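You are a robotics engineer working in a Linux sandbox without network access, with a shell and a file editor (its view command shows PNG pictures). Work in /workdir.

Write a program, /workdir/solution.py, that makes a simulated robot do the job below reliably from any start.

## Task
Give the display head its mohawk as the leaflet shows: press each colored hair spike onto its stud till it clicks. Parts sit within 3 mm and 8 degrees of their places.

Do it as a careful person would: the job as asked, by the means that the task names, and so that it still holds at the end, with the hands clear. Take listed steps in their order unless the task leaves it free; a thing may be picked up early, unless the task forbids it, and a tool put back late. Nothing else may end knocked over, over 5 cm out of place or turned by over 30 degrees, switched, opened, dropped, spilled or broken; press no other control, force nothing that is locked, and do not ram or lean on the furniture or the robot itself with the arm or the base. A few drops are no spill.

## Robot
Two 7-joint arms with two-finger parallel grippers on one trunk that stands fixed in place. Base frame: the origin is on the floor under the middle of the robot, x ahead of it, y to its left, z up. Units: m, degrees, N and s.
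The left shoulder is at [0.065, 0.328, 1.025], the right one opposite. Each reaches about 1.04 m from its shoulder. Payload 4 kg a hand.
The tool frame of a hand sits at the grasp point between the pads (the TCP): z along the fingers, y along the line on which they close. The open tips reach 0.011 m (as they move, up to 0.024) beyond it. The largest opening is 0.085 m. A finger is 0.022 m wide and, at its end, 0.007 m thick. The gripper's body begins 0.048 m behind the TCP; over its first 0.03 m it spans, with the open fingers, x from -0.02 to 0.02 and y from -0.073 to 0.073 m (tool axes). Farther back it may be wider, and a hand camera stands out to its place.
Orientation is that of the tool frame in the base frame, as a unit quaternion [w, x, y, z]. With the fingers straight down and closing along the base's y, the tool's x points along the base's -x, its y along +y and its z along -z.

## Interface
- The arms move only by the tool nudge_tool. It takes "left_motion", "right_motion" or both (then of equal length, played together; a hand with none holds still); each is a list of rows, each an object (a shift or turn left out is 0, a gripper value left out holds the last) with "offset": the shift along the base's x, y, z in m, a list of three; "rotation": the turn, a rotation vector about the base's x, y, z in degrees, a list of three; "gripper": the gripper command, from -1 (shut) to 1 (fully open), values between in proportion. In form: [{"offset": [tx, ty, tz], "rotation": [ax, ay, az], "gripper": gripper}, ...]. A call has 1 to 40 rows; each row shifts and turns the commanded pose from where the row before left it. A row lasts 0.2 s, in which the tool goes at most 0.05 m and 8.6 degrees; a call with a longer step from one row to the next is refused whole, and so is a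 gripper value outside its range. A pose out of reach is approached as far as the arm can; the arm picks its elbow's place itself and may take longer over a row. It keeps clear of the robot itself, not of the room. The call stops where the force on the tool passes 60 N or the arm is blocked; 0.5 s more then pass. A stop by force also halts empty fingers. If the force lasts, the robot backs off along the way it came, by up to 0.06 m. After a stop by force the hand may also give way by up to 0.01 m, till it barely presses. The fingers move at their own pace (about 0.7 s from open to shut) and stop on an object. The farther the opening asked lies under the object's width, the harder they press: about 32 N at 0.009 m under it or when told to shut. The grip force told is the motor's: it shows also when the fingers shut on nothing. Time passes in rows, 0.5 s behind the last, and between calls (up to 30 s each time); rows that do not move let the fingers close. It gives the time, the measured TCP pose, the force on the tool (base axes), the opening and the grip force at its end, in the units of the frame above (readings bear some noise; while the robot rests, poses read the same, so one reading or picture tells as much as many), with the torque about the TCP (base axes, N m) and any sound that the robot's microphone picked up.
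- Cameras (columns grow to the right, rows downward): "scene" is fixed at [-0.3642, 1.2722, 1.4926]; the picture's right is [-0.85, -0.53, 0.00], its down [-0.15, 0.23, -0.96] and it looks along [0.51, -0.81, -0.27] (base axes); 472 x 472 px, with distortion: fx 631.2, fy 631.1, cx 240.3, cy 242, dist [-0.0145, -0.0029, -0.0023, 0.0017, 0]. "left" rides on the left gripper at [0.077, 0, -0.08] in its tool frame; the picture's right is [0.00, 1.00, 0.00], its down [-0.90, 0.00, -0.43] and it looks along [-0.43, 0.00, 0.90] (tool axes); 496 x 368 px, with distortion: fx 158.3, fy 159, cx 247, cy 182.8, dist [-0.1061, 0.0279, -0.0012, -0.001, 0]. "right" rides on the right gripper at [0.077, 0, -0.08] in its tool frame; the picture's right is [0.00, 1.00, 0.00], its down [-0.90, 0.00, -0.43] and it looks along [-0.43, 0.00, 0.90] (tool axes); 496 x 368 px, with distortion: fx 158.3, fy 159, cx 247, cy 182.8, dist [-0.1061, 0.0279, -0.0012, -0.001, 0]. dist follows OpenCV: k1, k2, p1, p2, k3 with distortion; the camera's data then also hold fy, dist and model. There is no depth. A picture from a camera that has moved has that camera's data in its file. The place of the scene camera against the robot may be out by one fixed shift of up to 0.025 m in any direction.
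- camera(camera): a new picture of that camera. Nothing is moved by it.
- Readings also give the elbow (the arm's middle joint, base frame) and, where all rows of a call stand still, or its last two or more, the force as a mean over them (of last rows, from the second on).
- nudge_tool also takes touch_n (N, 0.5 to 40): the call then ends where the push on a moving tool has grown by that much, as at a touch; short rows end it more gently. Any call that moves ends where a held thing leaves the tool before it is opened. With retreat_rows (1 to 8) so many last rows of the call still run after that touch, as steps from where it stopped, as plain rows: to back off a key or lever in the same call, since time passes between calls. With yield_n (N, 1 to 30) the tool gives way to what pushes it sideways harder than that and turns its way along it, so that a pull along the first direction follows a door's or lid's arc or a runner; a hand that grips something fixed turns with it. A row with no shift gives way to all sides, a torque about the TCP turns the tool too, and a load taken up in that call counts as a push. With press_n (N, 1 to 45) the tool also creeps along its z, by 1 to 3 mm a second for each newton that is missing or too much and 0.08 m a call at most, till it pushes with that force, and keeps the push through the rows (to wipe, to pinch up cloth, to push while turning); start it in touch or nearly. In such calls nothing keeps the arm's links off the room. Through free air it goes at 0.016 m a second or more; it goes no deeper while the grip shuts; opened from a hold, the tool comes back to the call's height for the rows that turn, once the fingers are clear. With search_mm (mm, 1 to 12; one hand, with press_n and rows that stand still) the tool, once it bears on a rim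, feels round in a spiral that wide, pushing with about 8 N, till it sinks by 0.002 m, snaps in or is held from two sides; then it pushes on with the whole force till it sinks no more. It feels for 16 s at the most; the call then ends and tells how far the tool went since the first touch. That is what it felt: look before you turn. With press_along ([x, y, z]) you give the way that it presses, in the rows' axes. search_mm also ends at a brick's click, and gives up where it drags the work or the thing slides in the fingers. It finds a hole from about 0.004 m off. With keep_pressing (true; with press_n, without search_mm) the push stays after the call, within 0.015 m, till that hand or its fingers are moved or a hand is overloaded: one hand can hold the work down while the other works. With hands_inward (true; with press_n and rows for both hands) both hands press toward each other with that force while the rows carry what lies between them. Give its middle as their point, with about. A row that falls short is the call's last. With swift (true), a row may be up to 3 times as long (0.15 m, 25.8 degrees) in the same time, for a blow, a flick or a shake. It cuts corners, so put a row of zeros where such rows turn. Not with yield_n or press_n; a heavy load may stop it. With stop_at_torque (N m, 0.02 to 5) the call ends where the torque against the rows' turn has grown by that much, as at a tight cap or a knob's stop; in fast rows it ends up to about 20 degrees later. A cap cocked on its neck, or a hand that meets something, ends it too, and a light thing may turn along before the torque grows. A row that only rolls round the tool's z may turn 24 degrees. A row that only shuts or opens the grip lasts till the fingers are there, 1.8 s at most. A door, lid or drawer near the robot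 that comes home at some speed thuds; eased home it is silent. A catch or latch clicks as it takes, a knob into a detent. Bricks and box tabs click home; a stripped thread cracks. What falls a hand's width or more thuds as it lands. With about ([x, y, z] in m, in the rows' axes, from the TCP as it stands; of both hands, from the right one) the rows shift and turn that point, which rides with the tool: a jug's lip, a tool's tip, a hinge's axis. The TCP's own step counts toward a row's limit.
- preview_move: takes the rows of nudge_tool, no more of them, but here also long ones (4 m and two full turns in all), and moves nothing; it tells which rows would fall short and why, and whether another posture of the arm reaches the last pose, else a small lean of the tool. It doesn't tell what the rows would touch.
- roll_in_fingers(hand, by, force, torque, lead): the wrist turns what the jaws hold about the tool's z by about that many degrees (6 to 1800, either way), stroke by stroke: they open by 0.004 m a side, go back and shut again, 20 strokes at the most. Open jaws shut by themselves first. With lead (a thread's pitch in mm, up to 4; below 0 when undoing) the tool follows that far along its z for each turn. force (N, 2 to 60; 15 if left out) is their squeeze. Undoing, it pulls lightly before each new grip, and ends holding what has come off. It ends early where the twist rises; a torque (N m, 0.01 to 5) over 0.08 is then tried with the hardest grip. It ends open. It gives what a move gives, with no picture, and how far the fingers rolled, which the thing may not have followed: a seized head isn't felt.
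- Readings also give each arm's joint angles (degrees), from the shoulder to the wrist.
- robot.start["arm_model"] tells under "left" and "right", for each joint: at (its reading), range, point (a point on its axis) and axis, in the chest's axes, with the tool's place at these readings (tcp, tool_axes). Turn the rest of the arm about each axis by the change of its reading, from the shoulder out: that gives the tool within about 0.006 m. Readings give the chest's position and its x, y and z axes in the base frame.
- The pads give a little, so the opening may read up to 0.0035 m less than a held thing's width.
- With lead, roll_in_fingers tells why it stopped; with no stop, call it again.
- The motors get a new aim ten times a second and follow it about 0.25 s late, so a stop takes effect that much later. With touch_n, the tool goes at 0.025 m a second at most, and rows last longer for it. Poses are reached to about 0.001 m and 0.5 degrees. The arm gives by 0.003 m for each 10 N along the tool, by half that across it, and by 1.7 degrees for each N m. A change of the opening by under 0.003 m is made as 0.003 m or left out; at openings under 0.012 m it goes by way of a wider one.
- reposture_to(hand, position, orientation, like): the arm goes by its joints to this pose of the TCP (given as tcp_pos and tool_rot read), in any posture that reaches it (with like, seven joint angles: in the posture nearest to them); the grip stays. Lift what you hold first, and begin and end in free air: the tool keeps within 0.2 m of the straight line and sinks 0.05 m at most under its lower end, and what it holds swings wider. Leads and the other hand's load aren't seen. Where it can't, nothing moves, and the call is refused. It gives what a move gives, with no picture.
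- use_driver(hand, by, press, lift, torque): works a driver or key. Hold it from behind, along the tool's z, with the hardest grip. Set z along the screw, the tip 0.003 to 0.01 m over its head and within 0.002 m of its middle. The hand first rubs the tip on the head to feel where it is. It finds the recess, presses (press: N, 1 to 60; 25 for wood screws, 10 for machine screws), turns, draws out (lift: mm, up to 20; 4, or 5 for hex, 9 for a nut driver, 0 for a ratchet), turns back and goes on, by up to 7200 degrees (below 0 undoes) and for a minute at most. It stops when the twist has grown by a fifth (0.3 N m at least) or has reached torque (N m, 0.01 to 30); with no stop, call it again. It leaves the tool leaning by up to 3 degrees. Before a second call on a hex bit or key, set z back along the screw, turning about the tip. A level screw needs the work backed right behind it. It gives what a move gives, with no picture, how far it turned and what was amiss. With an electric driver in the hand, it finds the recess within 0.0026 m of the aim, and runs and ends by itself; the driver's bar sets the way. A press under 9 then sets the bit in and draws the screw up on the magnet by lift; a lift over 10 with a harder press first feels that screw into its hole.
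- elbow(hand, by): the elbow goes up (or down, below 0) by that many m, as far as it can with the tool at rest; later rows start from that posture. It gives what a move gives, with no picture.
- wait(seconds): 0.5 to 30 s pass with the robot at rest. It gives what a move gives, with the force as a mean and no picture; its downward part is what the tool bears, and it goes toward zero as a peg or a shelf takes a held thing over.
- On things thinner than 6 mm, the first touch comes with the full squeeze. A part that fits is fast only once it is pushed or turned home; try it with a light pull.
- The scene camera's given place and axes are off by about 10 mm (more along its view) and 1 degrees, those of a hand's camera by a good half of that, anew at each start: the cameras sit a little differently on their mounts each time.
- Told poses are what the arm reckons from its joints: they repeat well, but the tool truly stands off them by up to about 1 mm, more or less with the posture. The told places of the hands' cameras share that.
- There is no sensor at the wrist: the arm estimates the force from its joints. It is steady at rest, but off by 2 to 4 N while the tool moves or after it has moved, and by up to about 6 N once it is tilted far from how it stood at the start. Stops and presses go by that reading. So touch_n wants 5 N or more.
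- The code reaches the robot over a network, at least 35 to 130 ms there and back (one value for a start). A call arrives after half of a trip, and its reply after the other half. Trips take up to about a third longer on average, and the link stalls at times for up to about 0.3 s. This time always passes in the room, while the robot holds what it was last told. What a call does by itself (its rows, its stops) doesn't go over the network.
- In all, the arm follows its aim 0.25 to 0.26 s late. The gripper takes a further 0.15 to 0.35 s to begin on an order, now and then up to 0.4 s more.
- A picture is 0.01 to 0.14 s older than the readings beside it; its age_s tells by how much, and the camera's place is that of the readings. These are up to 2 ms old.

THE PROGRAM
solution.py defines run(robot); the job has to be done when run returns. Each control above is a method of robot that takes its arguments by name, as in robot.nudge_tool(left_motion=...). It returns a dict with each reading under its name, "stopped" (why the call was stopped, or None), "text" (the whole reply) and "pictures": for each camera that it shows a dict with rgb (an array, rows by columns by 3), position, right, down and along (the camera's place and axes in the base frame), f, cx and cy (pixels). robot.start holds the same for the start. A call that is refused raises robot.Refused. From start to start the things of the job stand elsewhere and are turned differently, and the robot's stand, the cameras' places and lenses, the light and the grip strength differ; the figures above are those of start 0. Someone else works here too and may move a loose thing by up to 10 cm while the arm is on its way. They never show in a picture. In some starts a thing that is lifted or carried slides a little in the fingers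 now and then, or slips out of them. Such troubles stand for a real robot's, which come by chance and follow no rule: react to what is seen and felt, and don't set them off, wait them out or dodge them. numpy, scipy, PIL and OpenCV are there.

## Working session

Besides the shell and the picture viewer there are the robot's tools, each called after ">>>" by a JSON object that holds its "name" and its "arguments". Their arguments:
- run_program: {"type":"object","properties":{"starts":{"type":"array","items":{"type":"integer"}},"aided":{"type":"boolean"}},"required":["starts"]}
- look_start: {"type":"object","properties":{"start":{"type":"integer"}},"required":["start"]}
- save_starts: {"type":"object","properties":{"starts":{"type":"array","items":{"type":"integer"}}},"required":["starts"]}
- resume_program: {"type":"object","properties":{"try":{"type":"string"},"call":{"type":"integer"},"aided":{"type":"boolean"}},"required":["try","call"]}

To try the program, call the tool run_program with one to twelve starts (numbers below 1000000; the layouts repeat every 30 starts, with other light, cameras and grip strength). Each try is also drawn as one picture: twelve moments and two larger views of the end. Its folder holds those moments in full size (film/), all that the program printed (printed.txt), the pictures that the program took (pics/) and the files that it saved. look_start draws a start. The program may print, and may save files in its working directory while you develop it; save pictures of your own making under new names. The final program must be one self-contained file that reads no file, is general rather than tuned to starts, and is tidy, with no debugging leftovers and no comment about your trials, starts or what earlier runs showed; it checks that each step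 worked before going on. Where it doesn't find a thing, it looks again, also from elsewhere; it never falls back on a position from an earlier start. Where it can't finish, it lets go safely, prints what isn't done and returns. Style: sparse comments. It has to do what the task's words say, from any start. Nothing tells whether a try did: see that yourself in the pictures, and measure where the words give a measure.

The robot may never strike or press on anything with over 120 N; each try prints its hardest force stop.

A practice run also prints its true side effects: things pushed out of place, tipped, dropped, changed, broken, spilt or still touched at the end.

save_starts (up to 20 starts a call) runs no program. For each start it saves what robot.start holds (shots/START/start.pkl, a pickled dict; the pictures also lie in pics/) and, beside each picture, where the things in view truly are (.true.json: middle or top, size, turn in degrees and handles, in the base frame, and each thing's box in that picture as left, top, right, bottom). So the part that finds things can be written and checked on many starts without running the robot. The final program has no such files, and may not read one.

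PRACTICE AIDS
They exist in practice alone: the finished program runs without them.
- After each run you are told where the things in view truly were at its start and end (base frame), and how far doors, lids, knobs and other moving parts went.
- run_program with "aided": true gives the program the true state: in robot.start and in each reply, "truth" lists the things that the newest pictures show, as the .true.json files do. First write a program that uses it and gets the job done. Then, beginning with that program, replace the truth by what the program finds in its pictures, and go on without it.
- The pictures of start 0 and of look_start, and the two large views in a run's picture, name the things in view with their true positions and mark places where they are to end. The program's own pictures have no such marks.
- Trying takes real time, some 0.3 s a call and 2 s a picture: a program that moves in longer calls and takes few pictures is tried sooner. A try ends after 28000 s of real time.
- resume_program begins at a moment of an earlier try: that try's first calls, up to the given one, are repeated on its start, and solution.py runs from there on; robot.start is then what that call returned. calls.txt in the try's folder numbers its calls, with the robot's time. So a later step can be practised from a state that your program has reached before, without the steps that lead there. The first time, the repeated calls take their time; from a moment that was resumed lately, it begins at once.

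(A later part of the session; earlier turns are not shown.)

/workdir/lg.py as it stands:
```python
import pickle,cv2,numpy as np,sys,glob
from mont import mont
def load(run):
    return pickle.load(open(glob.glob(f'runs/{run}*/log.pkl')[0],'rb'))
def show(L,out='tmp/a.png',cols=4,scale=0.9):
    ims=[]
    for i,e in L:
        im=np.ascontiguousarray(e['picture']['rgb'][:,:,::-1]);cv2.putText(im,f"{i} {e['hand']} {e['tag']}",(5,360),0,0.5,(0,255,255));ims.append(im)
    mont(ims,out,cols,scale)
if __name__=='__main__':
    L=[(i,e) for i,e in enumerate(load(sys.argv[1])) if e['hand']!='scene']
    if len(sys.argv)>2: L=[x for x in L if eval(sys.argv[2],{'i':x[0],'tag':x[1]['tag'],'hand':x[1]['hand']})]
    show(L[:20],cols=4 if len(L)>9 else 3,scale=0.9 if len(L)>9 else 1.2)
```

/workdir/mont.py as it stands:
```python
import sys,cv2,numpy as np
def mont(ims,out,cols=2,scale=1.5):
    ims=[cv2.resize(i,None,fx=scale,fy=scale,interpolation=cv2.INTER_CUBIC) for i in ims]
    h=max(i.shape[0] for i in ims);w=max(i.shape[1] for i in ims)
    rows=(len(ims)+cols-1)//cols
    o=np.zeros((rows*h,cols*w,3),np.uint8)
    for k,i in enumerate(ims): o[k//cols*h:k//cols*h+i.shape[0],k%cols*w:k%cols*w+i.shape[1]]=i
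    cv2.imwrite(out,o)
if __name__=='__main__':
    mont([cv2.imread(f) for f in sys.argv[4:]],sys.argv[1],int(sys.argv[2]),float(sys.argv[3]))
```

View /workdir/start0/pics/000_scene.png

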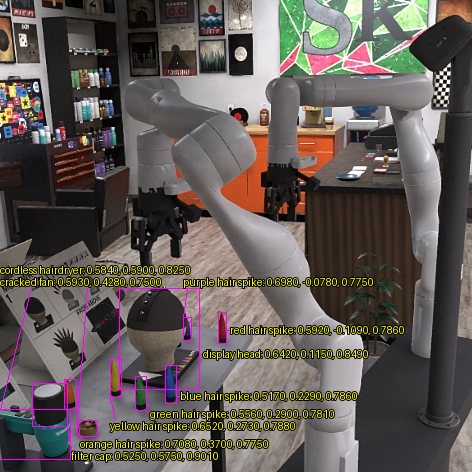

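```bash
cd /workdir; cat runs/014_start2/printed.txt | cut -c1-220 | head -90; tail -5 runs/014_start2/calls.txt
```

```text
no view (-35, 50, 0.33, -60)
TRUTH mohawk leaflet [211.3  -4.2 133. ] [0.42, 0.193, 0.265] 2.0
   order ('red', 'purple', 'green') [1.34, 3.69, 2.13]
135.9 red right [45. 30. 12.] [-0.6 -0.8  0. ] [-0.6 -0.7  0.2] [40.3 34.  -0.1 70.7 -6.6 42.3 31.6]
   shut 22.4 34.8 [ 0.  -0.3  0.3] [ 0.7 -3.1 -0.5]
   in hand [-0.   0.2  0.1] tilt 0 0.2 0.0224
   in hand [-1.4  0.7  1.5] tilt 17 17.0 0.0221
      above pos [ 0.3  0.1 14.6] F [-0.1 -1.1 -1.1] rot [ 0. -0.  0.] 22.1
      down pos [-0.3 -0.   3.3] F [-0.  -1.7  5.7] rot [ 0.5 -0.5 -0.1] 22.1
      press pos [-0.4 -0.1  3.2] F [-0.6 -2.1  9.4] rot [ 0.6 -0.6 -0.3] 22.1
      press pos [-0.3 -0.   3.2] F [-2.2 -2.6 11.9] rot [ 0.7 -0.7 -0.3] 22.1
      press pos [-0.4 -0.1  3. ] F [-3.1 -3.1 15.3] rot [ 0.8 -1.  -0.3] 22.1
      press pos [-0.7 -0.1  2.8] F [-3.3 -3.6 19.2] rot [ 1.  -1.3 -0.3] 22.1
       194.0 nudge_tool ['heard: snap']
      press pos [-0.5  0.3  1.7] F [-5.4 -4.5 21.7] rot [ 1.2 -1.4 -0.3] 22.1
   RESULT red True 22
      unloaded pos [-0.1  0.5  2. ] F [ 1.7  0.1 -1.3] rot [ 0.2 -0.2 -0.3] 22.1
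      open pos [-0.7 -0.7  1.5] F [ 0.4 -1.1 -1.7] rot [-0.2  0.1 -0.2] 27.5
   seated [-0.   0.3 -0.6] 17
   order ('purple', 'green') [3.69, 2.13]
199.3 purple right [55. 38. 12.] [-0.2 -1.   0. ] [-0.9 -0.3  0.4] [ 64.4  51.6  -0.   55.2  49.9  60.6 -19.5]
   shut 22.1 35.0 [-0.1 -0.1  0.1] [ 0.7 -2.4  0.7]
   in hand [-64.    9.5  54.3] tilt 18 0.3 0.0207
       229.1 reposture_to ['stopped (right hand): the held thing left the tool; the commanded pose is now the measured one']
   POSTURE OFF [-25.  20.  -8.   1. -35.   2.  50.] [ 28.  50.   4.  38. -18.  78.  55.]
SETBACK the spike slipped out
124 228.3 s nudge_tool
125 228.3 s camera
126 229.1 s reposture_to
127 229.1 s camera
128 229.2 s camera
```

```bash
cd /workdir; python lg.py 014_start26 "i<22"; grep -n "MOVED\|SETBACK\|END\|RESULT" runs/014_start{26,28,19,9,5}/printed.txt | cut -c1-260
```

```text
runs/014_start26/printed.txt:1:   HEAD MOVED [ 17.   62.    0.  -17.5] survey
runs/014_start26/printed.txt:14:   RESULT purple True 14
runs/014_start26/printed.txt:29:   RESULT green True 20
runs/014_start26/printed.txt:45:   RESULT red True 19
runs/014_start26/printed.txt:64:   RESULT orange True 22
runs/014_start26/printed.txt:67:   HEAD MOVED [0. 1. 0. 0.] out orange
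runs/014_start26/printed.txt:80:   RESULT blue True 21
runs/014_start26/printed.txt:95:   RESULT pink True 29
runs/014_start28/printed.txt:18:   RESULT green False 44
runs/014_start28/printed.txt:21:   HEAD MOVED [1. 0. 0. 0.] out green
runs/014_start28/printed.txt:36:   RESULT red True 28
runs/014_start28/printed.txt:54:   RESULT purple True 25
runs/014_start28/printed.txt:57:   HEAD MOVED [-1.  0.  0.  0.] out purple
runs/014_start28/printed.txt:74:   RESULT yellow True 28
runs/014_start28/printed.txt:87:   RESULT blue True 4
runs/014_start28/printed.txt:102:   RESULT orange True 22
runs/014_start28/printed.txt:117:   RESULT pink True 24
runs/014_start28/printed.txt:121:END [np.float64(1.1), np.float64(5.2), np.float64(0.8), np.float64(0.2), np.float64(1.2), np.float64(0.8), np.float64(0.7)]
runs/014_start19/printed.txt:14:   RESULT purple True 16
runs/014_start19/printed.txt:30:   RESULT green True 20
runs/014_start19/printed.txt:47:   RESULT red True 28
runs/014_start19/printed.txt:59:SETBACK no free way for the left arm
runs/014_start9/printed.txt:15:   RESULT red True 21
runs/014_start9/printed.txt:32:   RESULT purple True 22
runs/014_start9/printed.txt:35:   HEAD MOVED [-1.  0.  0.  0.] out purple
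runs/014_start9/printed.txt:47:   RESULT green True 21
runs/014_start9/printed.txt:62:   RESULT blue True 19
runs/014_start9/printed.txt:77:   RESULT orange True 20
runs/014_start9/printed.txt:80:   HEAD MOVED [-1.  0.  0.  0.] out orange
runs/014_start9/printed.txt:91:   RESULT pink True 9
runs/014_start9/printed.txt:103:SETBACK no free way for the left arm
runs/014_start5/printed.txt:16:   RESULT red True 24
runs/014_start5/printed.txt:31:   RESULT purple True 19
runs/014_start5/printed.txt:47:   RESULT green True 26
runs/014_start5/printed.txt:50:   HEAD MOVED [1. 1. 0. 0.] out green
runs/014_start5/printed.txt:65:   RESULT yellow True 23
runs/014_start5/printed.txt:80:   RESULT orange True 25
runs/014_start5/printed.txt:94:   RESULT pink True 20
runs/014_start5/printed.txt:109:   RESULT blue True 20
runs/014_start5/printed.txt:113:END [np.float64(1.4), np.float64(1.4), np.float64(1.0), np.float64(0.2), np.float64(0.7), np.float64(0.7), np.float64(0.4)]
```

```bash
cd /workdir; sed -n 1,22p runs/014_start28/printed.txt | cut -c1-200; sed -n 76,92p runs/014_start28/printed.txt | cut -c1-200; grep -h "REFUSED\|POSTURE" runs/014_*/printed.txt | cut -c1-330 | head -20; cat runs/015_start9/printed.txt | cut -c1-300
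```

```text
no view (-35, 50, 0.33, -60)
TRUTH mohawk leaflet [254.8  26.7 133. ] [0.42, 0.193, 0.265] 4.0
   order ('green', 'red', 'purple') [4.29, 1.41, 5.31]
139.3 green left [25. 46. 12.] [-0.9  0.5  0. ] [-1.  0. -0.] [ 23.4  27.9  -0.   88.  -40.6  35.3   4.6]
   shut 21.3 32.0 [-0.2 -0.5  0.2] [ 2.1 -0.2 -0.2]
   in hand [ 1.8  0.3 -0.8] tilt 0 0.2 0.0213
   in hand [ 0.5 -0.3  0.1] tilt 34 34.1 0.0213
      above pos [ 0.  -0.1 14.8] F [0.9 0.1 2. ] rot [ 0. -0. -0.] 21.3
      down pos [-0.4  0.1  0.3] F [-1.3 -0.8  7.9] rot [ 0.  -0.2 -0.1] 21.3
      press pos [ 0.3 -0.1  0.3] F [-2.2 -0.7 11.6] rot [ 0.  -0.3  0. ] 21.3
      press pos [1.3 0.2 0.1] F [-3.9 -0.2 16.3] rot [ 0.  -0.5 -0. ] 21.3
      press pos [1.3 0.2 0.1] F [-6.4  0.6 20.8] rot [ 0.1 -0.8  0. ] 21.3
      press pos [1.2 0.2 0.1] F [-9.4  0.9 26.2] rot [ 0.  -0.9 -0. ] 21.3
      press pos [1.4 0.1 0.1] F [-12.    1.6  30.2] rot [ 0.2 -1.1 -0.1] 21.3
      press pos [2.3 0.3 0.3] F [-13.7   1.2  34.7] rot [ 0.1 -1.5 -0.1] 21.3
      press pos [3.4 0.  0.2] F [-13.6   1.1  39. ] rot [ 0.1 -1.8 -0.2] 21.3
      press pos [4.7 0.1 0.5] F [-14.7   1.6  43.9] rot [ 0.1 -2.2 -0.2] 21.3
   RESULT green False 44
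      unloaded pos [3.6 0.7 0.9] F [-0.6 -0.6  2.7] rot [ 0.   0.1 -0.1] 21.3
      open pos [ 4.4 -0.   0.4] F [ 0.3 -0.5  1.6] rot [ 0.   0.1 -0.1] 27.7
   HEAD MOVED [1. 0. 0. 0.] out green
   seated [-0.1  3.7  1.7] 40
      open pos [ 0.7 -2.2 -0.8] F [ 1.6  0.1 -1.8] rot [-0.4 -0.1  0.1] 28.3
   seated [0.  0.  0.2] 0
   order ('blue', 'orange', 'pink') [1.51, 1.36, 1.85]
359.1 blue right [45. 30. 12.] [-1.  0.  0.] [-0.2 -0.9 -0.3] [-16.3  33.    0.   96.6 -67.4  72.7 122.9]
   shut 22.1 32.5 [ 0.2 -0.  -0.3] [-0.8  0.5 -1.5]
   in hand [ 0.4 -2.8  0.6] tilt 0 0.3 0.0221
   POSTURE OFF [ 3.  0.  3.  0.  8.  1. -9.] [  31.   22.    5.  114. -121.    4.  105.]
   in hand [ 0.8 -0.2  1.1] tilt 17 17.0 0.0221
      above pos [ 0.4  0.3 14.8] F [ 2.5 -2.1 -1.8] rot [-0.1 -0.1  0. ] 22.1
       399.4 nudge_tool ['heard: snap']
      down pos [ 0.  -1.8 -0.4] F [ 1.3 -5.2  4.3] rot [ 0.2  0.1 -0.1] 22.1
   RESULT blue True 4
      unloaded pos [ 0.1 -1.8 -0.4] F [ 3.  -2.2 -2.1] rot [0.2 0.2 0.1] 22.1
      open pos [ 0.  -1.8 -0.5] F [ 2.6 -1.9 -2.6] rot [ 0.3  0.1 -0.1] 28.0
   seated [-0.4  0.4 -0.8] 17
   order ('orange', 'pink') [1.36, 1.85]
404.0 orange right [35. 30. 12.] [-0.9 -0.3  0. ] [-0.5  0.5  0.7] [ -4.1  19.9   0.  100.4 -26.   43.8 -55. ]
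   REFUSED it found no way there; nothing moved [ 40.  29.  15.  86. -71.  10.  68.] [  43.   28.   -4.   83. -117.  -28.  104.]
   REFUSED it found no way there; nothing moved [ 43.  29.   6.  89. -73.   2.  67.] [  57.   36.    2.   75. -122.  -46.   94.]
   REFUSED it found no way there; nothing moved [ 43.  29.   6.  89. -73.   2.  67.] [  58.   35.    3.   79. -119.  -42.   90.]
   REFUSED it found no way there; nothing moved [ 43.  29.   6.  89. -73.   2.  67.] [  53.   32.    4.   85. -105.  -29.   76.]
   POSTURE OFF [-25.  20.  -8.   1. -35.   2.  50.] [ 28.  50.   4.  38. -18.  78.  55.]
   POSTURE OFF [-2.  0. -3. -0. -7.  1.  8.] [  7.  36. -16.  90.  52.  -4. -37.]
   POSTURE OFF [ 1.  0.  2. -0.  7.  1. -7.] [  25.   17.   15.  130. -104.    3.   92.]
   REFUSED it found no way there; nothing moved [ 16.  36.  38. 104. -75.  46. 101.] [  39.   16.   31.  116. -101.   -2.  125.]
   REFUSED it found no way there; nothing moved [  46.   34.   -2.  100. -102.  -32.   67.] [ 30.  24.  -0. 111. -69.  -4.  77.]
   REFUSED it found no way there; nothing moved [  33.   22.   -5.  107. -100.  -14.   82.] [  7.  19.  -5. 109. -73.  26.  97.]
   POSTURE OFF [ 3.  0.  3.  0.  8.  1. -9.] [  31.   22.    5.  114. -121.    4.  105.]
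   POSTURE OFF [-1.  0. -1.  0. -6.  0.  6.] [ 39.  26.  -4. 115.  54.  -5. -47.]
   REFUSED it found no way there; nothing moved [ 32.  21.  -1.  97.  69.  27. -87.] [  4.  10.  -4. 111. 107. -24. -89.]
   REFUSED it found no way there; nothing moved [ 32.  21.  -1.  97.  69.  27. -87.] [  8.  11.  -1. 111.  96. -19. -76.]
   REFUSED it found no way there; nothing moved [ -5.   8. -21. 124.  71. -10. -64.] [-19.  20.  -9. 105. 117. -54. -62.]
   REFUSED it found no way there; nothing moved [ 12.   7.  -5. 121.  56.   3. -71.] [  47.   22.    0.  103.   73.   46. -107.]
   REFUSED it found no way there; nothing moved [ 12.   7.  -5. 121.  56.   3. -71.] [  47.   22.    0.  103.   73.   46. -107.]
   REFUSED it found no way there; nothing moved [ 12.   7.  -5. 121.  56.   3. -71.] [  47.   22.    0.  103.   73.   46. -107.]
   REFUSED it found no way there; nothing moved [ 12.   7.  -5. 121.  56.   3. -71.] [  47.   22.    0.  103.   73.   46. -107.]
ok [  47.   22.    0.  103.   73.   46. -107.] [  47.    22.    -0.1  103.1   73.2   46.  -107.1] 2.9
ok [ 12.   7.  -5. 121.  56.   3. -71.] [ 12.3   7.   -4.7 121.   55.    3.  -69.8] 3.0
ok [  47.   22.    0.  103.   73.   46. -107.] [  48.1   21.9    1.6  102.9   72.1   45.3 -106.1] 3.0
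ok [ 12.   7.  -5. 121.  56.   3. -71.] [ 12.2   7.   -5.  120.7  52.9   3.5 -68.2] 2.9
ok [ 29.5  14.5  -2.5 112.   64.5  24.5 -89. ] [ 29.9  14.5  -2.  111.9  63.7  24.3 -88.1] 1.9
ok [  47.   22.    0.  103.   73.   46. -107.] [  46.6   21.9   -0.5  103.1   73.2   45.9 -107.2] 1.8
ok [ 12.   7.  -5. 121.  56.   3. -71.] [ 14.4   6.9  -2.5 121.2  56.5   2.7 -71.8] 2.9
ok [  47.   22.    0.  103.   73.   46. -107.] [  56.3   21.9   12.7  103.5   69.    41.3 -104.9] 2.7
```

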